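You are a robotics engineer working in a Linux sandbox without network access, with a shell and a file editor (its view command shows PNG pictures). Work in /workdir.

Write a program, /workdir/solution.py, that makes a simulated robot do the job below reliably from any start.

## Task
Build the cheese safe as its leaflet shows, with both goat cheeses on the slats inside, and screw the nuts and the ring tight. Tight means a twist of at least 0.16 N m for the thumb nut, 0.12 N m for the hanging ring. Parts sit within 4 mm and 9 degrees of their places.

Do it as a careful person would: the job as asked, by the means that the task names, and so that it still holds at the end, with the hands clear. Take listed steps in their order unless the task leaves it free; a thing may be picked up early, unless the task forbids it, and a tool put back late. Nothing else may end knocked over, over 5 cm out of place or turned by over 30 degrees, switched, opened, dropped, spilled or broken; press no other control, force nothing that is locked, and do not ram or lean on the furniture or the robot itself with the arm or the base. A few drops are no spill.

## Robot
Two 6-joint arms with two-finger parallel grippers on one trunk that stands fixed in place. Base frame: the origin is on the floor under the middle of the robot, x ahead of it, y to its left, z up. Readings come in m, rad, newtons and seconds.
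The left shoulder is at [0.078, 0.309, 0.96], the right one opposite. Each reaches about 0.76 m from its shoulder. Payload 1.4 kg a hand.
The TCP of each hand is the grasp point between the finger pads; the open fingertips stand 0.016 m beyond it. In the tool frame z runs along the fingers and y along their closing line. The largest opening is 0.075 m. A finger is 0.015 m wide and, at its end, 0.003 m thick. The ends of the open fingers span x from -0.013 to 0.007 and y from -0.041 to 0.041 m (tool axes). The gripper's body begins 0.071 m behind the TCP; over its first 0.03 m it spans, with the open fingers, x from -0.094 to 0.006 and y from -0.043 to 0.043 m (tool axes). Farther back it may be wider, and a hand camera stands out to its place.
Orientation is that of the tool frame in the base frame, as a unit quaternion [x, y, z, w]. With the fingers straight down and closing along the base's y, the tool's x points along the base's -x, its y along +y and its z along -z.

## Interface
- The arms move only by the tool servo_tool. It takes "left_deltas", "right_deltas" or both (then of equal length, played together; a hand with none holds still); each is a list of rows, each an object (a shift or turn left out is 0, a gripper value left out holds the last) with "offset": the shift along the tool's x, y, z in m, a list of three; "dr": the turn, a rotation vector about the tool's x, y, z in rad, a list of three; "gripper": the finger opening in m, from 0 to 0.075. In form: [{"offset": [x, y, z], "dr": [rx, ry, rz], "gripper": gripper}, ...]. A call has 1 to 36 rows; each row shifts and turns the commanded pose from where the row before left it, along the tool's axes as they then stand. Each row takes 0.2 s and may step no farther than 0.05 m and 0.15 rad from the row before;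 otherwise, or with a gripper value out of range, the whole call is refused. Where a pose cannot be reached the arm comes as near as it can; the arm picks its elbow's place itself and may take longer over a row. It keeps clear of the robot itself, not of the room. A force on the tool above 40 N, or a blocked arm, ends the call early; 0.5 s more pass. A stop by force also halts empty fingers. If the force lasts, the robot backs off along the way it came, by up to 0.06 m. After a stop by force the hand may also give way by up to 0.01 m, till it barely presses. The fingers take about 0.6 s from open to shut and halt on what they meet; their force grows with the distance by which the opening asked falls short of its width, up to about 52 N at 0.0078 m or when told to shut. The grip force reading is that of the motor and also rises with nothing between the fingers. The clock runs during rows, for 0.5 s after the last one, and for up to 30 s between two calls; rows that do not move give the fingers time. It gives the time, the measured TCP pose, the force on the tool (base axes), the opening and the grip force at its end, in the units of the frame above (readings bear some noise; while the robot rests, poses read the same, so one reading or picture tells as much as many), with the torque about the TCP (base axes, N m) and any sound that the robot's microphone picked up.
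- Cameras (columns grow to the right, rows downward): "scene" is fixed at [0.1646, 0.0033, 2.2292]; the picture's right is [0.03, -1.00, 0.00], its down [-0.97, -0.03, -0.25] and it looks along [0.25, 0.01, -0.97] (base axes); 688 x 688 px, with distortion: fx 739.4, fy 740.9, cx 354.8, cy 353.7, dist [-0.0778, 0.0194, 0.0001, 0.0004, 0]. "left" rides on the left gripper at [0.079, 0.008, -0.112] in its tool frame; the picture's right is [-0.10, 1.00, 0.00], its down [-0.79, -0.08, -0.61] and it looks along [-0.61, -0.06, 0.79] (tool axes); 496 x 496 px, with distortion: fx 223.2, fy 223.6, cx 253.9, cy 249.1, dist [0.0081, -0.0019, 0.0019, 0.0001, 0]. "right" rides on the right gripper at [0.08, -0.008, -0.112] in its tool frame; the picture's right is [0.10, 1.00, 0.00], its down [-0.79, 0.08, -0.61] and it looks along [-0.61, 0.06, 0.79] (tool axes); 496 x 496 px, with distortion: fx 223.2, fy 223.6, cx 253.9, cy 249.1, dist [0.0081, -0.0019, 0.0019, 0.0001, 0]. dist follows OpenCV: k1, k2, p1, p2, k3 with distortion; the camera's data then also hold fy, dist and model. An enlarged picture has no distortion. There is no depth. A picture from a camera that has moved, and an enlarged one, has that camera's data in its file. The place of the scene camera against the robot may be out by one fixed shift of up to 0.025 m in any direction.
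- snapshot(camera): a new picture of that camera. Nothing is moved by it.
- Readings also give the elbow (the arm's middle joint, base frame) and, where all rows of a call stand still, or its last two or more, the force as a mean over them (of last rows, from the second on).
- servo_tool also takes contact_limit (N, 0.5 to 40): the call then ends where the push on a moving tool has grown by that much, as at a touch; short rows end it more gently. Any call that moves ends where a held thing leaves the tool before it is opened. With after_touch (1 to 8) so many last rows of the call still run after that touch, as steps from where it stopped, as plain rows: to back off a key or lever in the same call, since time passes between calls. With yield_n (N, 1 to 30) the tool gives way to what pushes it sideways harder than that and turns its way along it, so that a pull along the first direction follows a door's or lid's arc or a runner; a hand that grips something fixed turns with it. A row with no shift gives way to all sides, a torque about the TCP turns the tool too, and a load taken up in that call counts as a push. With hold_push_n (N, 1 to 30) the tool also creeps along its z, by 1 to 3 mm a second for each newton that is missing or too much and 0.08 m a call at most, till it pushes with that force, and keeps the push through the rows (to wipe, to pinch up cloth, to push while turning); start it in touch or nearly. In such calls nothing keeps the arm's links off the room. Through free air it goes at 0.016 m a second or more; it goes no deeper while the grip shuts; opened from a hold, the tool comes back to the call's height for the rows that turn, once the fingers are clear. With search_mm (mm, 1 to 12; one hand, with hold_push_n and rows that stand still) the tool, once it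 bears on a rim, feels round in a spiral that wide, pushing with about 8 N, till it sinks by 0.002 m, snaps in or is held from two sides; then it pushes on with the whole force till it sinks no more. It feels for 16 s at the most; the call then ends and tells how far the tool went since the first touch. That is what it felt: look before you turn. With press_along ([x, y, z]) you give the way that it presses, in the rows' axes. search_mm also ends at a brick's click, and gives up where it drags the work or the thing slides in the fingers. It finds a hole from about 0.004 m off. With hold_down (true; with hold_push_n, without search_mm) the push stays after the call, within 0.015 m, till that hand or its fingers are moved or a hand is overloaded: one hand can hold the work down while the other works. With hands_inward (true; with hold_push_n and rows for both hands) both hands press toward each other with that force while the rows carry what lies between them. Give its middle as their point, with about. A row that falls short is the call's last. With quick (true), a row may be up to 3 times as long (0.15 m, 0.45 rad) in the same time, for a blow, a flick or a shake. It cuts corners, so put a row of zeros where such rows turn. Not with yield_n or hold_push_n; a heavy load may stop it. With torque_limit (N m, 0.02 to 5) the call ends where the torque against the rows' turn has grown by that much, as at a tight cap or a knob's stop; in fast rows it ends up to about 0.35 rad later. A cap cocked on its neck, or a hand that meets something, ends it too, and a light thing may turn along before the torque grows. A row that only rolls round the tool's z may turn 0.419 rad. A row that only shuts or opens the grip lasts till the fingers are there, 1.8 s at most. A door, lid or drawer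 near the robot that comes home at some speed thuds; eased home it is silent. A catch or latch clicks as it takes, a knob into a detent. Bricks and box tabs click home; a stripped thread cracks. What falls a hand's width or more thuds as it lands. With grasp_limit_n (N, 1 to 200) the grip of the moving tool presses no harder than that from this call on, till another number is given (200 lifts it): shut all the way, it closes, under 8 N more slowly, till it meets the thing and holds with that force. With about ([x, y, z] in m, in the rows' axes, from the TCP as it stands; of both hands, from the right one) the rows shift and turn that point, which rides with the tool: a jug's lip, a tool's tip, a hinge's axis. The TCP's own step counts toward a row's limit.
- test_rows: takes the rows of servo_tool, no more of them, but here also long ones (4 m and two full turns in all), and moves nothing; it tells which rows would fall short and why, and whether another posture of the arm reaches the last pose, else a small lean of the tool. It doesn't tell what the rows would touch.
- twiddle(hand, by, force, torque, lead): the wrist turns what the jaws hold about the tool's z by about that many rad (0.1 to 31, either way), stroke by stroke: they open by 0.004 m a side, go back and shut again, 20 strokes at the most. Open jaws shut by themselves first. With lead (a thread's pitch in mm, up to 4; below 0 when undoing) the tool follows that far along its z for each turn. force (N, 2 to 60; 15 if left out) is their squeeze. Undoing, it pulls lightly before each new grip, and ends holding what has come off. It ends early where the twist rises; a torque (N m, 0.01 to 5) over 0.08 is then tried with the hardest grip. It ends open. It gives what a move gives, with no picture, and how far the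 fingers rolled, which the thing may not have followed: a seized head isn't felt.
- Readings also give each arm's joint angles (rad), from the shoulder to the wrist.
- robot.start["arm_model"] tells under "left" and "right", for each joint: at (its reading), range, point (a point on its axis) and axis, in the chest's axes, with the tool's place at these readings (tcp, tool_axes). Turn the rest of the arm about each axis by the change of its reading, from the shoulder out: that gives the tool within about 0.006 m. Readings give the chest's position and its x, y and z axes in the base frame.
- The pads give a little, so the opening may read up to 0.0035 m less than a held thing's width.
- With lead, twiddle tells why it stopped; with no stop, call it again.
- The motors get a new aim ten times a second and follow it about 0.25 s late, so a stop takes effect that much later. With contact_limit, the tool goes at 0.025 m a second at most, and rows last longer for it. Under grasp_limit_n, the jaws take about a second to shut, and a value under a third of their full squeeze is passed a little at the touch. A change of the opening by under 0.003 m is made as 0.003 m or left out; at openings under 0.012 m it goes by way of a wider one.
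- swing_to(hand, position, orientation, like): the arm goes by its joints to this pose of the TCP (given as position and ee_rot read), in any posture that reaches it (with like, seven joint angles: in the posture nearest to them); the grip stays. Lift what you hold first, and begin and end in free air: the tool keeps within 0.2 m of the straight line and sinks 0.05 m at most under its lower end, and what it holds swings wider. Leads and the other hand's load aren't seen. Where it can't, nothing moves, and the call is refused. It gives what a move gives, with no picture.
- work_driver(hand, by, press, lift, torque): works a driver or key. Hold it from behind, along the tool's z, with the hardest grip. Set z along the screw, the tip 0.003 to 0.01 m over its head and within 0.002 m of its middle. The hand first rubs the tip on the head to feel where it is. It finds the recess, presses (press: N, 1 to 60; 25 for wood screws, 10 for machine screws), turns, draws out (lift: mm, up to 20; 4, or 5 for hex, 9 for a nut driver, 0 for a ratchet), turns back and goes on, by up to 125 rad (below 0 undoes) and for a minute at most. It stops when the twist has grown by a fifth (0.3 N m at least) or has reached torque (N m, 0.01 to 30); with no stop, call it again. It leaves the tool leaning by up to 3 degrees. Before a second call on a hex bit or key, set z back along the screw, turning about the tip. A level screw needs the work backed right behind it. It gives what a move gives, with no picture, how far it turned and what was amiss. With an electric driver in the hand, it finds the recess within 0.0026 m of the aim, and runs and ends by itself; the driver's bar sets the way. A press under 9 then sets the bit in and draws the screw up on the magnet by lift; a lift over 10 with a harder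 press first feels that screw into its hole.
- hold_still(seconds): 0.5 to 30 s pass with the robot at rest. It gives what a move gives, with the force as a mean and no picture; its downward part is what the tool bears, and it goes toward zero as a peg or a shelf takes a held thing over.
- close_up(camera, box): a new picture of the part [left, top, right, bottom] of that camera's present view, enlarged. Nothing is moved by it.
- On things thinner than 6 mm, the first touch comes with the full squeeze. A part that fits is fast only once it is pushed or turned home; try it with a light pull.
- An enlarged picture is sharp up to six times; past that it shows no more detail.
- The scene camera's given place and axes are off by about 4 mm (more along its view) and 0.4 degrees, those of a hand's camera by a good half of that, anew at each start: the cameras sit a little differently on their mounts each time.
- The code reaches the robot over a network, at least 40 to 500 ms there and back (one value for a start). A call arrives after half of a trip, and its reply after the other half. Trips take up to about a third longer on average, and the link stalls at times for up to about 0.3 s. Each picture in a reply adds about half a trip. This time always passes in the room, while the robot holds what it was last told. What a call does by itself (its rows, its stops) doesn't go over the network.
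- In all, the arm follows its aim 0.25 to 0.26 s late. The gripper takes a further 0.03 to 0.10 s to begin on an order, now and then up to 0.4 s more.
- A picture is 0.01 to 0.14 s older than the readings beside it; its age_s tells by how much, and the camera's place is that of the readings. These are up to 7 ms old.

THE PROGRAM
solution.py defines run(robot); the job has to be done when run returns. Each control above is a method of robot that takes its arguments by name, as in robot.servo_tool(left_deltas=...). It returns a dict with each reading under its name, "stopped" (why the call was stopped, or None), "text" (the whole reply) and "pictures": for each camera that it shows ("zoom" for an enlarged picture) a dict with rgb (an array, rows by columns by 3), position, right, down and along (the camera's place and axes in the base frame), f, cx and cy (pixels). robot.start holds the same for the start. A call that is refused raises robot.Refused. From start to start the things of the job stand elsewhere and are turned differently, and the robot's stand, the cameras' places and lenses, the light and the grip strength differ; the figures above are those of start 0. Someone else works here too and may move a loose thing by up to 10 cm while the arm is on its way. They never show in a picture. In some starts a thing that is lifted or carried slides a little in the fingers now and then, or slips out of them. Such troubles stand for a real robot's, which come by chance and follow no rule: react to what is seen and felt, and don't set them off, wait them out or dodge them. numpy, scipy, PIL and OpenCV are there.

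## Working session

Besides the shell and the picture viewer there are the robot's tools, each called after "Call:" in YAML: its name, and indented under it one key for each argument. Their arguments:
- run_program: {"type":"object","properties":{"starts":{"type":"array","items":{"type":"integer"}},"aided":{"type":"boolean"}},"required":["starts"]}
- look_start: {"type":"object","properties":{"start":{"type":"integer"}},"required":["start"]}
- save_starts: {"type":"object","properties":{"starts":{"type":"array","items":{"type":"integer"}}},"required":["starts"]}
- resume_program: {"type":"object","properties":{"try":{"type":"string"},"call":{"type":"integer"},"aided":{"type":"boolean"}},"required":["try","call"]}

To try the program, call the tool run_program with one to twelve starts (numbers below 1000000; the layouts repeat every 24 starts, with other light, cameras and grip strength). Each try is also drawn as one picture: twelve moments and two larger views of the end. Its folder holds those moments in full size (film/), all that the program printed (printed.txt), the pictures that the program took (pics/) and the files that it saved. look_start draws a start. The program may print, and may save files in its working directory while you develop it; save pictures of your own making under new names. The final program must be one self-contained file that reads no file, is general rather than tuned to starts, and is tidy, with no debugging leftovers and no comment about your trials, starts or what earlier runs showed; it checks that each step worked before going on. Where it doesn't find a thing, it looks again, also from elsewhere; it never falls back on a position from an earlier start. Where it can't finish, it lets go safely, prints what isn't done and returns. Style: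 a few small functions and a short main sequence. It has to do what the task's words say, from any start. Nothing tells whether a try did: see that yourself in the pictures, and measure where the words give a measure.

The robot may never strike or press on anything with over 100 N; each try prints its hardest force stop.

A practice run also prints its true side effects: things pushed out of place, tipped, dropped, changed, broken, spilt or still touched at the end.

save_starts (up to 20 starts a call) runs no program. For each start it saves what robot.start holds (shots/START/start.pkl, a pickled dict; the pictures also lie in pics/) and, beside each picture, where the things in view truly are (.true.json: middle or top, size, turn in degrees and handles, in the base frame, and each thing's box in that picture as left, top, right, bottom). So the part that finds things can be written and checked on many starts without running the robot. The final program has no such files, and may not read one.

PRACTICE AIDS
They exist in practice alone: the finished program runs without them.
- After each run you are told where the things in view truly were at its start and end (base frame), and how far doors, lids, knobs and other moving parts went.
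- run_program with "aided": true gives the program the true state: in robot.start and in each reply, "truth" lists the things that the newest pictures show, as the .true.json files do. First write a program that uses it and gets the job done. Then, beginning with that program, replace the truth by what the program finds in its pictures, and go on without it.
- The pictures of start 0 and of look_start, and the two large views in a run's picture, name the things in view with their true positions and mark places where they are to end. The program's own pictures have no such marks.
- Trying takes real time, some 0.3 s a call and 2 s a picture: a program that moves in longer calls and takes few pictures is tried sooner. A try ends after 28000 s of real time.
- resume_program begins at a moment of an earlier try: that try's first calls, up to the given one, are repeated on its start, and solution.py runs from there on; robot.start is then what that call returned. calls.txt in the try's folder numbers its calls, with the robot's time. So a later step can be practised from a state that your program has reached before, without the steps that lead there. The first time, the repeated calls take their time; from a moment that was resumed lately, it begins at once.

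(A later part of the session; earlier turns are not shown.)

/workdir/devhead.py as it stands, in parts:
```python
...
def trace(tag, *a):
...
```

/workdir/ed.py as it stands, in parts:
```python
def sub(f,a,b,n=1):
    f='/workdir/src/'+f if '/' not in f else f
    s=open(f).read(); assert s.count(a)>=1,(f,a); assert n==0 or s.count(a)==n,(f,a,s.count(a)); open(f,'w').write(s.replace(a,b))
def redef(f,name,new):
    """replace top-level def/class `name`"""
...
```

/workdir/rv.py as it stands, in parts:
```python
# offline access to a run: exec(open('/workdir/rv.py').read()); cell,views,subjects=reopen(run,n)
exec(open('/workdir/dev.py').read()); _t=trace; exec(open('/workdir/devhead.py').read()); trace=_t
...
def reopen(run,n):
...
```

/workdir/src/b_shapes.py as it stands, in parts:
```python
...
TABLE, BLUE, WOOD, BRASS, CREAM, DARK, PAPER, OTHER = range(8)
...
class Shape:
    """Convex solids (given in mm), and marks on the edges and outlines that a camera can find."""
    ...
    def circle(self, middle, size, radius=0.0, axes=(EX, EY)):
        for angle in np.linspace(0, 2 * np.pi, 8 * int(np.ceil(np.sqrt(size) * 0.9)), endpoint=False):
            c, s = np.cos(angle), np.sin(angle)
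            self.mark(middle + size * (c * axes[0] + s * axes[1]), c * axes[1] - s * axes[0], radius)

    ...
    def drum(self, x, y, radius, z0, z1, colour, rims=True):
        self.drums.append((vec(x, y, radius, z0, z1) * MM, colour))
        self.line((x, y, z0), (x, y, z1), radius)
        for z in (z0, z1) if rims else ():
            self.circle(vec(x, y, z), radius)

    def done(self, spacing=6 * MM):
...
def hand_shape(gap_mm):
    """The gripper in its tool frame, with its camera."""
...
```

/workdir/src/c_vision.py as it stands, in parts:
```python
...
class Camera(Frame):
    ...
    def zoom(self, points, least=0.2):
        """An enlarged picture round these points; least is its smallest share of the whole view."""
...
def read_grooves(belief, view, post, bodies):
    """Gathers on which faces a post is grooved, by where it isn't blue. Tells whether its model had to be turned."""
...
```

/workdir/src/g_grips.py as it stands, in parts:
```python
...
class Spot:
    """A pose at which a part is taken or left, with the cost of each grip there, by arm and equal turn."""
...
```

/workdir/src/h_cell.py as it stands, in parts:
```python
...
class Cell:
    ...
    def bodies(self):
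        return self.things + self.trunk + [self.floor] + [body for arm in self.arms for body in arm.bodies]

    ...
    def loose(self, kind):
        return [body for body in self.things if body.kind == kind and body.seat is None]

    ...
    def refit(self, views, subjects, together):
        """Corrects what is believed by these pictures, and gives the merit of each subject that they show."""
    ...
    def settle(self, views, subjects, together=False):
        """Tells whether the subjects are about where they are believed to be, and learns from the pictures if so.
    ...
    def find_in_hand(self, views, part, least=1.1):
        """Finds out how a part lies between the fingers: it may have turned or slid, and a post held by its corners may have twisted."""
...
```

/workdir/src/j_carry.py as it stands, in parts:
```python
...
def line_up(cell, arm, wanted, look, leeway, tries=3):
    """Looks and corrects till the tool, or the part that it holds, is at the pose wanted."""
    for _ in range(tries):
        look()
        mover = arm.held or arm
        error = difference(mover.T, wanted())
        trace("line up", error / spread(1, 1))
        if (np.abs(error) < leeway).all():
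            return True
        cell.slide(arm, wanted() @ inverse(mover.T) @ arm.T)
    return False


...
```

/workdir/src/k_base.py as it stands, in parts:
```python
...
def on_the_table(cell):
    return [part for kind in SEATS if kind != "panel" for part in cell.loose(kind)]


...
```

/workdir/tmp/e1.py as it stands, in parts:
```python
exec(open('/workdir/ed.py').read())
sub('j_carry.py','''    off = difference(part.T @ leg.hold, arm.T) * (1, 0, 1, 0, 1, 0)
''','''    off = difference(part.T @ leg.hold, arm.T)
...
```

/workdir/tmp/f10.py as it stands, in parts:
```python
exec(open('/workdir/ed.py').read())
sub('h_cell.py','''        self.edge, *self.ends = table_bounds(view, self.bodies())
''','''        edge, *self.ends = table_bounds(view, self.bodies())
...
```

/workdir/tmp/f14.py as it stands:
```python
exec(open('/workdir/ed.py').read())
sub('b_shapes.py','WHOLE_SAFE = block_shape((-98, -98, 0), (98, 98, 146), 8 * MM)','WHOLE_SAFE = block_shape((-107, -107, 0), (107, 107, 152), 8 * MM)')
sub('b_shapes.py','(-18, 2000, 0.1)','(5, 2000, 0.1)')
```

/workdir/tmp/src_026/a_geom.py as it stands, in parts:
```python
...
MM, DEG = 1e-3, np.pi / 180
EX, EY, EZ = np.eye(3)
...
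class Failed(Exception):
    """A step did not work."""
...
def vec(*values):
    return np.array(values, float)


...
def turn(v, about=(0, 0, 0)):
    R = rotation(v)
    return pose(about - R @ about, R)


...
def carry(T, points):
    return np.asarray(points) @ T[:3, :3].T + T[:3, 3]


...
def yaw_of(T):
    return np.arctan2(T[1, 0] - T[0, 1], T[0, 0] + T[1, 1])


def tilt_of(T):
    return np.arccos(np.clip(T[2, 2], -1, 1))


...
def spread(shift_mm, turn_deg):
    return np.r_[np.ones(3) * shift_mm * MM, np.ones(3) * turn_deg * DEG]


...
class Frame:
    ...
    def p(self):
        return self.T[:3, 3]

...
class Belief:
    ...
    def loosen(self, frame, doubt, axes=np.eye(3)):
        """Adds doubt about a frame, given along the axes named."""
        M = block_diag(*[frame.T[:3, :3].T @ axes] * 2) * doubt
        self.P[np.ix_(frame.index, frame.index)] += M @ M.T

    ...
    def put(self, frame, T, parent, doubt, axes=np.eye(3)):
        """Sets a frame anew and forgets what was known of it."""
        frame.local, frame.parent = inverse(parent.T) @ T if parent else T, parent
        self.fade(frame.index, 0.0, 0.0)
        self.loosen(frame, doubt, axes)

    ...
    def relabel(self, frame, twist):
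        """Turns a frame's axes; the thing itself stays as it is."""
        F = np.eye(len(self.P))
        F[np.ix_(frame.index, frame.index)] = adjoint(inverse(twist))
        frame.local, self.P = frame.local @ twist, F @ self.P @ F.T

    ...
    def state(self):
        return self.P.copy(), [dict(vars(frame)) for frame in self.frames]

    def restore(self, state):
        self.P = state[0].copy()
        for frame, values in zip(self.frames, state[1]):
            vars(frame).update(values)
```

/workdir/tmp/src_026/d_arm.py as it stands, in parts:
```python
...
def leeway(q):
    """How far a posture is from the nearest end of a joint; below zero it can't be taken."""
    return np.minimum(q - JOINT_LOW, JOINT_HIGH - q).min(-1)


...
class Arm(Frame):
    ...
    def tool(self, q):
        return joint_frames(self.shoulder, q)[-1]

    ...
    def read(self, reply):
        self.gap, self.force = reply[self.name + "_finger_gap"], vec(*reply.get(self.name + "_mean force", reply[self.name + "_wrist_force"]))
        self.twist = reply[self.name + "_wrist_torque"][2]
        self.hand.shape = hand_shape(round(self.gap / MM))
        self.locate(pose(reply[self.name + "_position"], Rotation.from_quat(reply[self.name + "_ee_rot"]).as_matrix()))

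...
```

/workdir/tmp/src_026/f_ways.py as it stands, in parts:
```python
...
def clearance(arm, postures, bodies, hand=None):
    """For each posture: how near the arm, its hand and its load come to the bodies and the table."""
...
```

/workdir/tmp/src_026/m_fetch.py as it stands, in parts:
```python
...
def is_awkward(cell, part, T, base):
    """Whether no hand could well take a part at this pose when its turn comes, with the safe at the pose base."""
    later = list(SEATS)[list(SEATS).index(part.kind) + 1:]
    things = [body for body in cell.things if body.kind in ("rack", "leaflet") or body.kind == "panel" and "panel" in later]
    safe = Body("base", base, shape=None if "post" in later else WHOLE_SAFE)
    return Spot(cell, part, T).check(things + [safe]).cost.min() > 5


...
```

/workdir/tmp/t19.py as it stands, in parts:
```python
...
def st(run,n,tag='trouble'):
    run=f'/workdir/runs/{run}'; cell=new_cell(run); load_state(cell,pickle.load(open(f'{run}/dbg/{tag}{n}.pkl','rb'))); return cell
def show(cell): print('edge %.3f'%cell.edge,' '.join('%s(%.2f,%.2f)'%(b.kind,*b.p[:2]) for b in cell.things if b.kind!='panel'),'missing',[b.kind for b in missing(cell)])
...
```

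View /workdir/tmp/a.png

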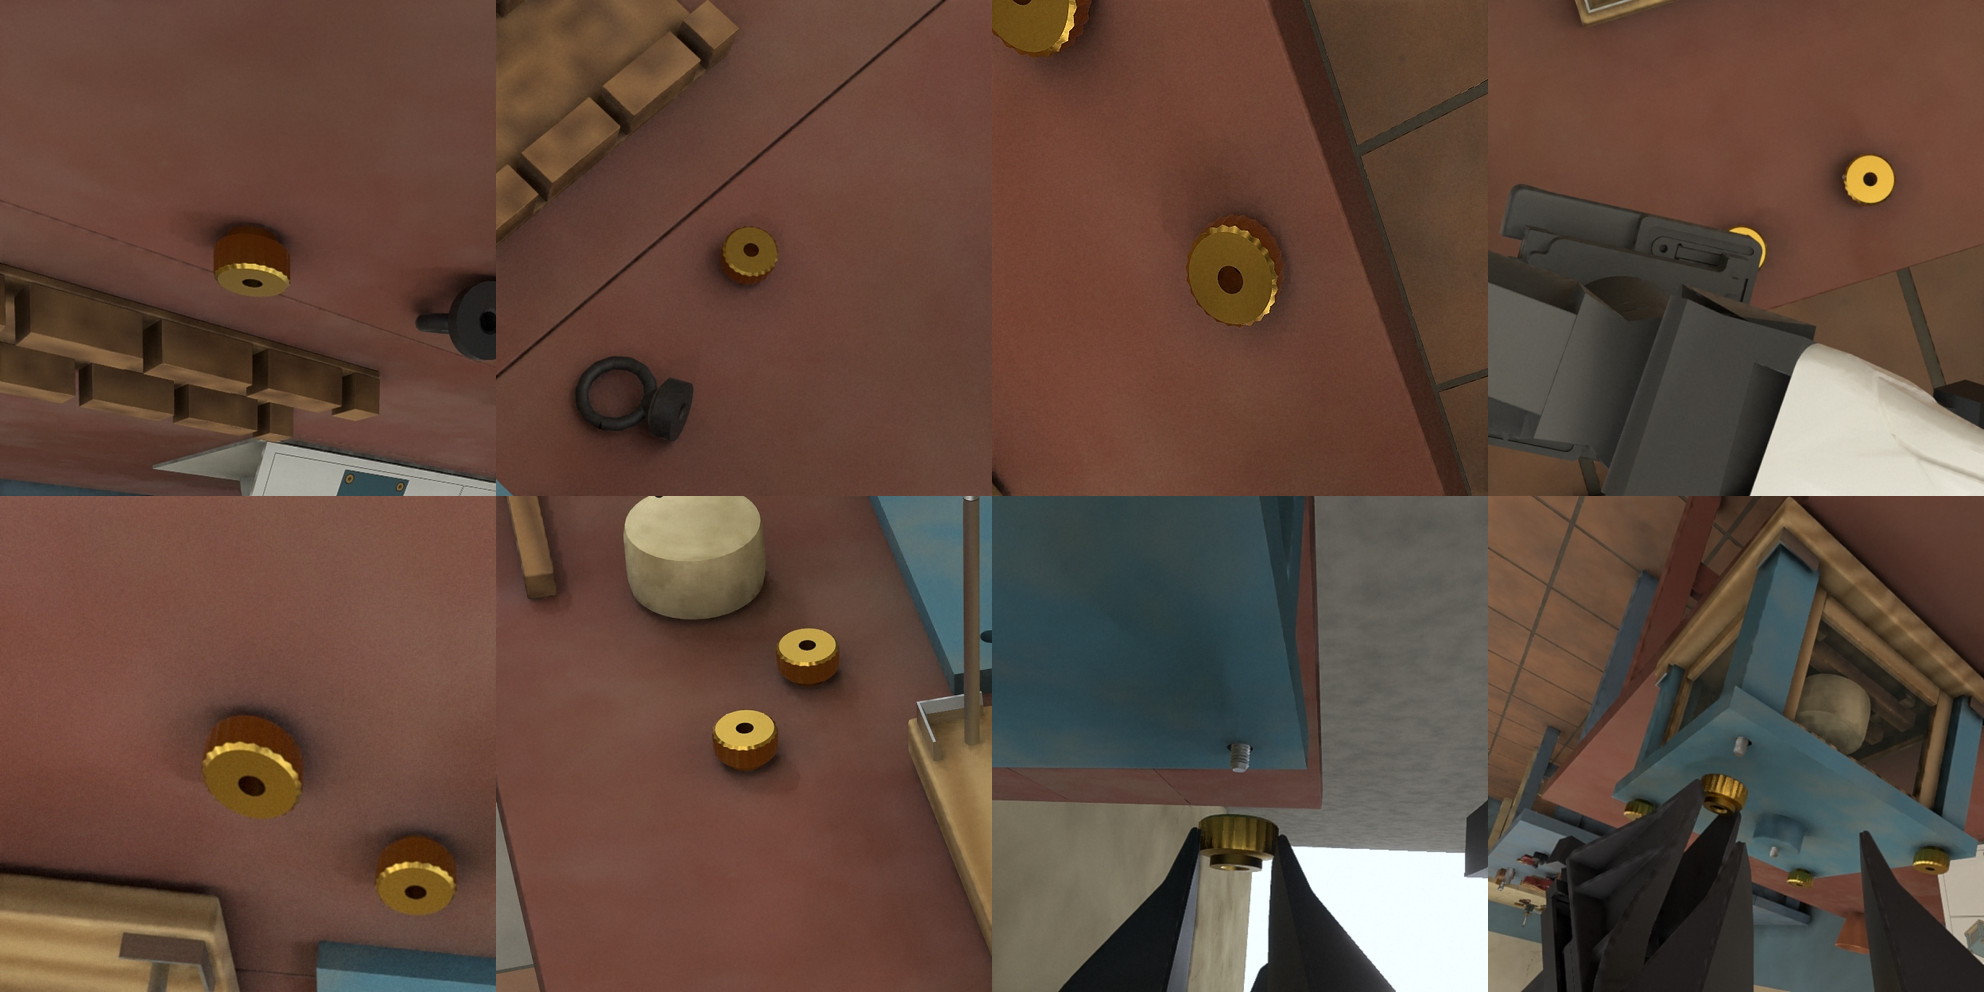

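```bash
cd /workdir; export OMP_NUM_THREADS=1 OPENBLAS_NUM_THREADS=1; cat ed.py; cat > tmp/t37.py <<'E'
exec(open('/workdir/rv.py').read())
# upright vs flipped for stored looks: run:n
def variant(k):
    s = Shape()
    s.drum(0, 0, 12.05, 4.2, 13, BRASS, rims=False)
    s.drum(0, 0, 8, 0, 4.2, BRASS, rims=False)
    s.circle(vec(0, 0, 4.2), 12.05)
    s.circle(vec(0, 0, 13.4), 11.7)
    s.circle(vec(0, 0, 13.8), 3.05)
    if k>=1:
        s.circle(vec(0,0,0),8); s.circle(vec(0,0,0),3.05)
    if k>=2:
        s.circle(vec(0,0,4.2),8)
    return s.done()
V=[variant(k) for k in range(3)]
for a in sys.argv[1:]:
    r,n=a.split(':'); out=[]
    cell,views,subs=reopen(r,int(n)); part=subs[0]; st0=cell.belief.state()
    for sh in V:
        res=[]
        for flip in (0,1):
            best=0
            for zc in ((8.7,6.9) if flip else (0,)):
              for share in (1,.25):
                cell.belief.restore(st0); part.shape=sh
                T=part.T@(turn(np.pi*EX,zc*MM*EZ) if flip else np.eye(4))
                cell.belief.put(part,T,part.parent,share*(spread((6,6,2),(4,4,15)) if part.parent not in cell.arms else spread(4,5)))
                sc=cell.refit(views,[part],True).get(part,0); best=max(best,sc)
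            res.append(best)
        out.append('%.2f/%.2f'%tuple(res))
    print(a,'+'.join(v.camera.name[0] for v in views),'tilt %.0f'%(tilt_of(part.T)/DEG),*out,flush=True)
E
python3 tmp/t37.py 030_start104:813 030_start106:99 030_start109:109 030_start104:956 030_start104:932 030_start104:939; grep -n "look r+l nut\|look l+r nut" runs/030_start10[69]/log.txt | awk '{print $1}' | tr '\n' ' '; grep -n "trouble\|relocated nut" runs/025_start71/log.txt | cut -c1-200 | head
```

```text
def sub(f,a,b,n=1):
    f='/workdir/src/'+f if '/' not in f else f
    s=open(f).read(); assert s.count(a)>=1,(f,a); assert n==0 or s.count(a)==n,(f,a,s.count(a)); open(f,'w').write(s.replace(a,b))
def redef(f,name,new):
    """replace top-level def/class `name`"""
    import ast
    f='/workdir/src/'+f; s=open(f).read(); L=s.split('\n'); nodes=ast.parse(s).body
    for part in name.split('.'):
        node=[n for n in nodes if getattr(n,'name',None)==part][0]; nodes=node.body
    a=min([node.lineno]+[d.lineno for d in node.decorator_list])-1
    open(f,'w').write('\n'.join(L[:a]+new.strip('\n').split('\n')+L[node.end_lineno:]))
030_start104:813 r+s tilt 180 1.74/1.75 1.74/1.40 1.73/1.37
030_start106:99 r+s tilt 180 1.85/1.89 1.84/1.51 1.84/1.45
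030_start109:109 l+s tilt 180 1.71/1.76 1.71/1.46 1.71/1.38
030_start104:956 r+l tilt 179 1.71/1.78 1.64/1.80 1.64/1.78
030_start104:932 r tilt 1 1.29/1.67 1.28/1.68 1.26/1.61
030_start104:939 r+s tilt 89 1.78/1.68 1.38/1.68 1.36/1.68
runs/030_start106/log.txt:954:616 runs/030_start106/log.txt:955:616 runs/030_start106/log.txt:958:619 runs/030_start106/log.txt:961:622 runs/030_start106/log.txt:964:625 runs/030_start106/log.txt:967:628 runs/030_start106/log.txt:1114:726 runs/030_start106/log.txt:1115:726 runs/030_start106/log.txt:1118:729 runs/030_start106/log.txt:1121:732 runs/030_start106/log.txt:1124:735 runs/030_start106/log.txt:1127:738 runs/030_start106/log.txt:1320:867 runs/030_start106/log.txt:1321:867 runs/030_start106/log.txt:1324:870 runs/030_start106/log.txt:1327:873 runs/030_start106/log.txt:1330:876 runs/030_start106/log.txt:1334:880 runs/030_start106/log.txt:1486:984 runs/030_start106/log.txt:1487:984 runs/030_start106/log.txt:1488:984 runs/030_start106/log.txt:1489:984 runs/030_start106/log.txt:1490:984 runs/030_start106/log.txt:1491:984 runs/030_start106/log.txt:1492:984 runs/030_start106/log.txt:1493:984 runs/030_start106/log.txt:1494:984 runs/030_start106/log.txt:1495:984 runs/030_start106/log.txt:1496:984 runs/030_start106/log.txt:1497:984 runs/030_start106/log.txt:1498:984 runs/030_start106/log.txt:1499:984 runs/030_start106/log.txt:1500:984 runs/030_start106/log.txt:1501:984 runs/030_start106/log.txt:1502:984 runs/030_start106/log.txt:1503:984 runs/030_start106/log.txt:1504:984 runs/030_start106/log.txt:1505:984 runs/030_start106/log.txt:1506:984 runs/030_start106/log.txt:1507:984 runs/030_start106/log.txt:1508:984 runs/030_start106/log.txt:1509:984 runs/030_start106/log.txt:1510:984 runs/030_start106/log.txt:1511:984 runs/030_start106/log.txt:1512:984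 runs/030_start106/log.txt:1513:984 runs/030_start106/log.txt:1514:984 runs/030_start106/log.txt:1518:987 runs/030_start106/log.txt:1521:990 runs/030_start106/log.txt:1524:993 runs/030_start106/log.txt:1528:997 runs/030_start109/log.txt:999:648 runs/030_start109/log.txt:1000:648 runs/030_start109/log.txt:1004:651 runs/030_start109/log.txt:1007:654 runs/030_start109/log.txt:1010:657 runs/030_start109/log.txt:1014:661 runs/030_start109/log.txt:1164:762 runs/030_start109/log.txt:1165:762 runs/030_start109/log.txt:1168:765 runs/030_start109/log.txt:1171:768 runs/030_start109/log.txt:1174:771 runs/030_start109/log.txt:1178:775 runs/030_start109/log.txt:1360:900 runs/030_start109/log.txt:1361:900 runs/030_start109/log.txt:1364:903 runs/030_start109/log.txt:1367:906 runs/030_start109/log.txt:1370:909 runs/030_start109/log.txt:1374:913 runs/030_start109/log.txt:1515:1011 runs/030_start109/log.txt:1516:1011 runs/030_start109/log.txt:1519:1014 runs/030_start109/log.txt:1522:1017 runs/030_start109/log.txt:1525:1020 runs/030_start109/log.txt:1528:1023 runs/030_start109/log.txt:1531:1026 336:200 t365 r364 trouble Failed('the left arm was stopped: stopped in row 8 (left hand): the force on the tool passed its limit at 46 N (the readings are from after the stop); the commanded pose is n
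626:325 t638 r668 trouble Failed('the cheese is not in its seat')
1058:649 t1163 r1178 trouble Failed('the nut has slipped out')
1213:760 t1468 r1446 trouble Failed('the nut is not where it should be')
1243:781 t1502 r1474 trouble Failed('the nut is not where it should be')
1501:982 t1919 r1832 trouble Failed('the nut does not go in')
1525:985 t1922 r1865 relocated nut 0.795 1.43 1.28 1.19 1.44 1.21 1.77 0.716 1.17 1.03 1.46 1.15 1.33 0.849 0.838 1.21 1.03 1.35 0.838 1.08 1.09 1.03
1531:990 t1954 r1884 trouble Failed('no place for the nut')
1555:993 t1958 r1910 relocated nut 1.51 1.9 1.9 1.47 1.9 1.08 1.57 1.22 1.9 1.16 1.44 1.02 0.997 0.879 1.9 1.3 1.9 1.38 1.53 1.05 1.91 0.965
1560:997 t1981 r1923 trouble Failed('no place for the nut')
```

```bash
cd /workdir; export OMP_NUM_THREADS=1 OPENBLAS_NUM_THREADS=1; (python3 tmp/t37.py 030_start106:984 030_start109:1011 030_start106:616 030_start106:726 030_start106:867 030_start109:648 030_start109:762 030_start109:900 > tmp/o1.txt &) ; L=$(for s in 100 107 110 114; do grep "look r+l nut\|look l+r nut" runs/030_start$s/log.txt | awk -v s=$s '{if($1>p+30)print "030_start" s ":" $1; p=$1}'; done); python3 tmp/t37.py $L; cat tmp/o1.txt
```

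```text
030_start100:576 r+l tilt 179 1.81/1.77 1.83/1.56 1.83/1.53
030_start100:676 l+r tilt 180 1.72/1.52 1.76/1.34 1.74/1.29
030_start100:790 r+l tilt 179 1.81/1.87 1.84/1.60 1.85/1.56
030_start100:878 r+l tilt 179 1.84/1.73 1.86/1.47 1.86/1.47
030_start107:619 l+r tilt 180 1.72/1.77 1.76/1.53 1.80/1.46
030_start107:752 r+l tilt 180 1.82/1.71 1.82/1.54 1.82/1.47
030_start107:872 r+l tilt 180 1.70/1.84 1.72/1.64 1.72/1.62
030_start107:968 r+l tilt 179 1.71/1.68 1.71/1.44 1.75/1.37
030_start110:622 r+l tilt 179 1.85/1.85 1.85/1.60 1.85/1.55
030_start110:711 r+l tilt 179 1.74/1.55 1.75/1.34 1.74/1.34
030_start110:842 l+r tilt 180 1.92/1.65 1.85/1.35 1.85/1.35
030_start110:941 l+r tilt 179 1.86/1.68 1.88/1.49 1.88/1.62
030_start114:683 r+l tilt 180 1.80/1.87 1.84/1.60 1.84/1.56
030_start114:786 r+l tilt 180 1.60/1.60 1.66/1.37 1.67/1.32
030_start114:911 r+l tilt 180 1.65/1.68 1.69/1.45 1.69/1.40
030_start114:1014 r+l tilt 179 1.61/1.64 1.64/1.47 1.65/1.41
030_start106:984 l+r tilt 179 1.52/1.71 1.39/1.78 1.50/1.75
030_start109:1011 r+l tilt 179 1.65/1.70 1.43/1.62 1.43/1.60
030_start106:616 r+l tilt 179 1.80/1.82 1.77/1.62 1.77/1.55
030_start106:726 r+l tilt 180 1.65/1.41 1.70/1.29 1.66/1.29
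030_start106:867 r+l tilt 179 1.72/1.74 1.77/1.66 1.77/1.61
030_start109:648 r+l tilt 180 1.79/1.72 1.75/1.52 1.76/1.44
030_start109:762 l+r tilt 179 1.61/1.56 1.57/1.35 1.58/1.28
030_start109:900 r+l tilt 179 1.78/1.83 1.83/1.62 1.83/1.59
```

```bash
cd /workdir; export OMP_NUM_THREADS=1 OPENBLAS_NUM_THREADS=1; cp -r src tmp/src_030; cat > tmp/e.py <<'E'
exec(open('/workdir/ed.py').read())
sub('b_shapes.py','''    s.drum(0, 0, 8, 0, 4.2, BRASS, rims=False)
''','''    s.drum(0, 0, 8, 0, 4.2, BRASS)
''')
sub('b_shapes.py','''    s.circle(vec(0, 0, 13.8), 3.05)
''','''    for z in (0, 13.8):
        s.circle(vec(0, 0, z), 3.05)
''')
redef('h_cell.py','Cell.expect','''
    def check_way_round(self, views, part):
        """A post or a nut looks much the same when it is turned round, so its grooves or its collar are checked by themselves."""
        if part.kind == "post" and any([read_grooves(self.belief, view, part, self.bodies()) for view in views]):
            raise Failed("the post's grooves face another way")
        if part.kind == "nut" and part.seat is None:
            before, usual = self.belief.state(), part.merit
            self.belief.relabel(part, turn(np.pi * EX, 8.7 * MM * EZ))
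            self.belief.loosen(part, spread(1, 1))
            other_way = self.refit(views, [part], True).get(part, 0)
            trace("way round", usual, other_way)
            if other_way > max(usual + 0.08, 1.35):
                part.merit = 0
                raise Failed("the nut's collar faces the other way")
            self.belief.restore(before)

    def expect(self, cameras, subjects, points=None):
        """Takes a close picture of the subjects with each camera; they have to be about where they are believed to be."""
        points = np.vstack([carry(body.T, body.shape.corners) for body in subjects]) if points is None else points
        part, held = subjects[0], subjects[0].parent in self.arms
        for _ in range(2):
            views, usual = [camera.zoom(points, 0.17 if camera is self.scene else 0.45) for camera in cameras], min(part.merit - 0.1, 1.45)
            fits = self.settle(views, subjects)
            if held and (part.merit < usual or not fits) and self.find_in_hand(views, part, max(fits * part.merit + 0.08, 1.2)):
                fits = self.settle(views, subjects)
            if fits and (part.merit > (1.0 if part.kind == "cheese" else 1.12) or not held):
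                return self.check_way_round(views, part)
        part.merit = 0
        raise Failed(f"the {part.kind} is not where it should be")
''')
sub('j_carry.py','''        if (np.abs(error) < leeway).all():
            return True
''','''        if (np.abs(error) < leeway).all():
            return True
        if np.linalg.norm(error[3:]) > 20 * DEG:
            raise Failed("a part has turned")
''')
E
python3 tmp/e.py; grep -h "line up" runs/0{26,30}_*/log.txt | sed 's/.*\[//; s/\]//' | awk '{r=sqrt($4*$4+$5*$5+$6*$6); if(r>12)print r}' | sort -n | tr '\n' ' '; echo; cut -c1-200 runs/030_start119/log.txt | grep -v " look \| confirm \| find " | sed -n 1,110p
```

```text
79.787 82.0834 82.0834 82.0834 82.8703 91.8266 100.555 102.9 113.767 140.357 145.446 152.064 
1 t6 r2 sent l27 F[-1  1  1] g75.0 
2 t10 r3 sent r17 F[ 0  0 -2] g75.0 
25 t50 r94 sent l21 F[1 0 1] g75.0 
30 t58 r105 sent l12 F[2 2 0] g75.0 
34 t66 r119 sent l13 F[-4  1 -1] g75.0 
39 t86 r150 sent l25 F[0 1 0] g75.0 
40 t90 r151 sent r19 F[-1  0  0] g75.0 
42 t94 r154 sent r9 F[-1  0 -2] g75.0 
44 t99 r156 sent r12 F[-1  0  0] g75.0 
46 t106 r161 sent r26 F[ 0 -1 -1] g75.0 
46 t106 r161 step first_survey ['slat']
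46 t106 r161 step surveyed []
46 t106 r161 step bring_base ['slat']
46 t106 r195 leg slat left True 9.1 pitch 23 23
47 t130 r200 sent l26 F[0 0 1] g27.2 
48 t130 r202 line up [-2.2  2.2 -2.1 -1.1 -0.4 -0.1]
49 t132 r203 sent l4 F[-1  1  1] g27.2 
50 t132 r205 shifted slat
50 t132 r205 line up [-0.8  0.1  0.2 -0.1  0.1  0.1]
51 t134 r206 sent l2 F[-1  1  1] g10.8 
52 t136 r207 sent l6 F[ 0  1 -2] g10.8 
52 t136 r211 trouble Failed('no free way for the left arm')
53 t140 r213 sent l5 F[ 1  0 -2] g10.8 
55 t140 r226 relocated slat 1.65 1.68 1.64 1.29 1.56 1.33 1.19 0.666 0.978 0.926 1.32 0.538 0.828 0.744 0.403 0.413 0.476 0.328 1.65 1.19 1.65 1.21 1.65 1.04 1.65 1.02
56 t151 r230 sent l10 F[0 0 1] g10.8 
64 t151 r244 shifted cheese
65 t151 r246 shifted slat
69 t151 r253 shifted nut
77 t169 r267 sent l3 F[0 0 0] g10.8 
78 t170 r268 sent l3 F[0 0 0] g10.8 
79 t172 r269 sent l3 F[1 1 0] g10.8 
79 t172 r270 held leg slat left 0.9 False 0
80 t176 r272 sent l15 F[0 0 0] g10.8 
83 t180 r277 sent l6 F[0 0 3] g10.8 
84 t181 r277 sent l1 F[0 0 0] g23.0 
85 t183 r278 sent l4 F[ 0  0 -1] g23.0 
86 t183 r294 leg slat left True 10.1 pitch 30 30
87 t194 r297 sent l13 F[ 1 -1 -1] g27.0 
88 t194 r299 line up [-4.8  4.6 -0.5 -0.1 -0.9 -0.4]
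89 t197 r300 sent l3 F[ 0 -1  0] g27.0 
90 t197 r301 line up [-0.4  2.5 -0.  -0.  -0.3 -0.3]
91 t200 r302 sent l6 F[-1  0  2] g27.0 
92 t200 r306 line up [ 0.1 -0.5  0.7 -0.1  0.  -0.1]
93 t203 r307 sent l2 F[ 0 -1  0] g10.8 
94 t205 r308 sent l5 F[ 0  0 -1] g10.8 
95 t209 r310 sent l18 F[-3  5  0] g10.8 
97 t209 r316 shifted slat
97 t209 r316 line up [ 1.5 -4.   1.9 -0.9  0.7 -0.1]
98 t214 r318 sent l3 F[-3  4  0] g10.8 
100 t214 r320 line up [ 2.4  1.4 -1.5 -0.1  0.2  0.1]
101 t216 r321 sent l3 F[-1  1  1] g10.8 
103 t216 r324 line up [ 1.   1.3 -1.  -0.   0.2  0.2]
104 t219 r325 sent l4 F[-1  1  1] g10.8 
105 t222 r326 sent l11 F[ 0  0 -1] g10.8 
106 t224 r327 sent l4 F[ 1 -2 -2] g10.8 
106 t224 r328 held leg slat left 0.9 False 0
107 t231 r331 sent l28 F[-2  0  1] g10.8 
110 t234 r334 sent l6 F[-3  0  5] g10.8 
111 t235 r335 sent l1 F[-1  0  2] g22.8 
112 t237 r335 sent l4 F[ 2  0 -1] g22.8 
114 t244 r339 sent l25 F[0 1 0] g22.8 
129 t244 r369 shifted slat
135 t244 r382 step fetch_awkward ['slat']
135 t244 r414 leg slat left True 14.6 pitch 30 30
136 t282 r418 sent l15 F[0 0 1] g26.8 
137 t282 r420 line up [ 0.3  0.7  1.4 -0.3  0.4 -0.1]
138 t285 r420 sent l5 F[-1 -1  1] g26.8 
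139 t285 r421 line up [ 0.1 -2.2  0.7  0.1  0.   0.2]
140 t287 r421 sent l3 F[-1 -1  1] g26.8 
141 t287 r422 line up [ 1.2 -1.3  0.4  0.1  0.   0.1]
142 t289 r422 sent l2 F[0 0 0] g11.0 
143 t291 r423 sent l5 F[ 0  0 -2] g11.0 
143 t291 r434 trouble Failed('no free way for the left arm')
144 t297 r436 sent l6 F[ 1  0 -2] g11.0 
146 t297 r463 relocated slat 1.76 1.76 1.75 0.961 1.64 1.12 1.15 0.677 1.62 0.756 1.25 0.523 1.75 0.621 0.629 0.341 0.718 0.247 1.76 1.37 1.75 1.3 1.76 1.27 1.65 1.09
147 t309 r467 sent l7 F[0 0 0] g10.8 
163 t309 r516 shifted nut
168 t332 r530 sent l3 F[-1  0  0] g10.8 
169 t333 r531 sent l3 F[-1  0  0] g10.8 
170 t334 r532 sent l3 F[-1 -1  0] g10.8 
170 t334 r533 held leg slat left 1.2 False 0
171 t338 r535 sent l12 F[ 2  2 -1] g10.8 
174 t342 r540 sent l6 F[-1 -1  2] g10.8 
175 t343 r540 sent l1 F[-1 -1  2] g23.0 
176 t345 r541 sent l4 F[ 1  1 -2] g23.0 
177 t345 r587 leg slat right True 15.8 pitch 23 23
178 t365 r591 sent l16 F[ 0 -1 -2] g23.0 
179 t372 r594 sent r27 F[-3 -2  1] g27.4 
180 t372 r597 line up [ 3.5 -0.4  2.7  0.3  0.8  0.1]
181 t375 r597 sent r5 F[ 0 -1  1] g27.4 
182 t375 r598 line up [ 0.5  0.3  2.1  0.1  0.2 -0.2]
183 t377 r599 sent r3 F[-1 -1  0] g27.4 
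184 t377 r600 line up [ 0.6  0.   0.5  0.  -0.1  0.2]
185 t379 r600 sent r2 F[2 1 0] g11.0 
186 t381 r601 sent r5 F[ 0  0 -1] g11.0 
186 t381 r612 trouble Failed('no free way for the right arm')
187 t386 r614 sent r5 F[ 3  1 -2] g11.0 
189 t386 r663 relocated slat 1.7 1.73 1.7 1.31 1.7 1.42 1.26 1.23 1.29 1.21 1.08 1.06 1.34 1.2 -0.2 0.0235 0.65 0.32 1.7 1.39 1.71 1.48 1.41 1.22 1.7 1.26
190 t404 r671 sent r13 F[-3  0  0] g11.0 
200 t404 r702 shifted slat
203 t404 r709 shifted nut
211 t424 r723 sent r3 F[-3  1  0] g11.0 
212 t426 r723 sent r3 F[-2  0  0] g11.0 
213 t427 r724 sent r3 F[-1  1  0] g11.0 
213 t427 r725 held leg slat right 1.4 False 0
214 t433 r728 sent r20 F[-1  0  1] g11.0 
216 t433 r732 shifted slat
217 t437 r733 sent r6 F[-1  1  1] g11.0 
218 t438 r733 sent r1 F[0 0 1] g23.0 
219 t440 r734 sent r4 F[ 0  0 -2] g23.0 
```

```bash
cd /workdir; export OMP_NUM_THREADS=1 OPENBLAS_NUM_THREADS=1; for f in runs/0{26,30}_*/log.txt; do grep -H "line up" $f | sed 's/\[/ /; s/\]//' | awk '{n=NF; r=sqrt($n*$n+$(n-1)*$(n-1)+$(n-2)*$(n-2)); if(r>12)print $0}'; done | cut -c1-150; cat > tmp/t38.py <<'E'
exec(open('/workdir/tmp/t19.py').read().split("if __name__")[0])
cell=st('030_start119',52); show(cell)
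for b in cell.things: print(b.kind,(b.p*1e3).round(),round(yaw_of(b.T)/DEG), is_awkward(cell,b,b.T,cell.base.T) if b in on_the_table(cell) else '')
nut=min(cell.loose('nut'),key=lambda b:b.p[0])
sp=Spot(cell,nut,nut.T); print('rough',sp.rough.min((1,2)))
for k,arm in enumerate(cell.arms):
    ok=np.isfinite(sp.rough[k]); q=sp.postures[k][ok]; ql=sp.lifted[k][ok]
    if not len(q): continue
    others=[b for b in cell.things if b is not nut]
    h=hand_shape(36)
    c1,c2,t1,t2=[clearance(arm,p,bs,h) for bs in (others,cell.trunk) for p in (q,ql)]
    best=np.argsort(-np.minimum(np.minimum(c1,c2),t1))[:8]
    for i in best: print(arm.name,'things %.0f %.0f trunk %.0f %.0f'%(c1[i]*1e3,c2[i]*1e3,t1[i]*1e3,t2[i]*1e3),'leeway %.2f %.2f'%(leeway(q[i]),leeway(ql[i])),'pitch %.0f'%(np.arccos(-arm.tool(q[i])[2,2])/DEG), 'rough %.1f'%sp.rough[k][ok][i])
    best=np.argsort(-np.minimum(t1,t2))[:4]
    for i in best: print(' ',arm.name,'things %.0f %.0f trunk %.0f %.0f'%(c1[i]*1e3,c2[i]*1e3,t1[i]*1e3,t2[i]*1e3),'leeway %.2f %.2f'%(leeway(q[i]),leeway(ql[i])),'pitch %.0f'%(np.arccos(-arm.tool(q[i])[2,2])/DEG))
E
python3 tmp/t38.py; ls runs/030_start119/
```

```text
runs/026_start95/log.txt:401 t864 r1163 line up    63.5   77.8   91.8  -47.3   15.5 -102.3
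runs/026_start95/log.txt:404 t870 r1168 line up    91.    77.2  104.9  -58.6   19.1 -126.1
runs/026_start95/log.txt:407 t879 r1174 line up   51.1  86.1  87.  -42.7  13.8 -92.6
runs/026_start95/log.txt:412 t886 r1179 line up   68.7  83.6 116.5 -41.7  13.5 -90.5
runs/026_start95/log.txt:415 t890 r1185 line up   58.8  86.6 109.9 -38.   12.2 -82.7
runs/026_start95/log.txt:502 t1013 r1334 line up  -15.8   8.  115.2  38.9  51.1 130.5
runs/026_start95/log.txt:604 t1149 r1525 line up   75.5 -24.3  63.6  93.8  46.7 110.2
runs/026_start95/log.txt:707 t1268 r1671 line up    9.9 102.8  73.  -66.6  27.7 -40.8
runs/026_start95/log.txt:710 t1271 r1674 line up   11.6 100.2  73.3 -63.9  27.6 -39. 
runs/026_start95/log.txt:712 t1273 r1675 line up    8.1 100.7  73.8 -65.7  27.8 -40.6
runs/026_start95/log.txt:717 t1278 r1679 line up   63.4 129.9  96.4 -65.7  27.8 -40.6
runs/026_start95/log.txt:720 t1280 r1680 line up   63.4 129.8  96.4 -65.7  27.8 -40.6
edge 0.159 roof(0.48,0.06) base(0.41,-0.20) rack(0.46,-0.47) leaflet(0.75,-0.14) post(0.53,-0.66) post(0.25,-0.25) post(0.28,-0.34) post(0.25,-0.40) cheese(0.57,-0.14) cheese(0.35,0.25) slat(0.23,0.27) slat(0.30,0.04) slat(0.25,0.13) nut(0.61,-0.22) nut(0.23,-0.18) nut(0.25,0.08) slat(0.27,-0.07) ring(0.35,-0.37) nut(0.17,-0.05) missing []
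roof [480.  64. 740.] 73 False
base [ 414. -201.  740.] 0 
rack [ 463. -471.  740.] 0 
leaflet [ 748. -143.  719.] -4 
post [ 530. -660.  740.] -108 False
post [ 249. -249.  740.] -176 False
post [ 276. -342.  740.] 94 False
post [ 245. -398.  740.] 51 False
cheese [ 567. -144.  740.] 1 False
cheese [346. 253. 740.] -10 False
slat [228. 270. 779.] 121 False
slat [304.  39. 740.] 102 False
slat [247. 131. 740.] 173 False
nut [ 610. -219.  740.] -3 False
nut [ 230. -181.  740.] 1 False
nut [251.  80. 740.] -5 False
slat [274. -73. 740.] 168 True
ring [ 348. -369.  755.] 33 False
nut [167. -52. 753.] 26 True
panel [ 462. -546.  744.] 0 
panel [ 463. -496.  744.] 0 
panel [ 463. -446.  744.] 0 
panel [ 463. -396.  744.] 0 
rough [1.7 1.7]
left things 2 26 trunk 2 -14 leeway 0.55 0.44 pitch 26 rough 2.7
left things 2 23 trunk 2 -14 leeway 0.49 0.39 pitch 30 rough 2.8
left things 1 21 trunk 1 -14 leeway 0.43 0.33 pitch 34 rough 3.0
left things 2 29 trunk 0 -15 leeway 0.60 0.49 pitch 23 rough 2.5
left things 0 21 trunk 1 -13 leeway 0.36 0.28 pitch 38 rough 3.2
left things -1 17 trunk 1 -16 leeway 0.20 0.12 pitch 34 rough 3.8
left things -1 30 trunk -1 -17 leeway 0.68 0.58 pitch 34 rough 2.9
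left things 2 24 trunk -2 -16 leeway 0.29 0.20 pitch 30 rough 3.2
  left things -4 19 trunk 1 -13 leeway 0.29 0.21 pitch 41
  left things 0 21 trunk 1 -13 leeway 0.36 0.28 pitch 38
  left things 1 21 trunk 1 -14 leeway 0.43 0.33 pitch 34
  left things 2 23 trunk 2 -14 leeway 0.49 0.39 pitch 30
right things 2 26 trunk 2 -14 leeway 0.71 0.58 pitch 26 rough 2.6
right things 2 23 trunk 2 -14 leeway 0.65 0.53 pitch 30 rough 2.8
right things 1 21 trunk 1 -14 leeway 0.59 0.48 pitch 34 rough 2.9
right things 1 8 trunk 1 -16 leeway 0.76 0.64 pitch 34 rough 2.9
right things 2 29 trunk 0 -15 leeway 0.76 0.63 pitch 23 rough 2.5
right things 0 17 trunk 1 -13 leeway 0.53 0.42 pitch 38 rough 3.1
right things -1 30 trunk -1 -17 leeway 0.45 0.35 pitch 34 rough 3.0
right things 2 15 trunk -2 -16 leeway 0.81 0.68 pitch 30 rough 2.8
  right things -4 12 trunk 1 -13 leeway 0.46 0.36 pitch 41
  right things 0 17 trunk 1 -13 leeway 0.53 0.42 pitch 38
  right things 1 21 trunk 1 -14 leeway 0.59 0.48 pitch 34
  right things 2 23 trunk 2 -14 leeway 0.65 0.53 pitch 30
calls.txt
dbg
film
film.png
log.txt
pics
printed.txt
solution.py
start.pkl
```

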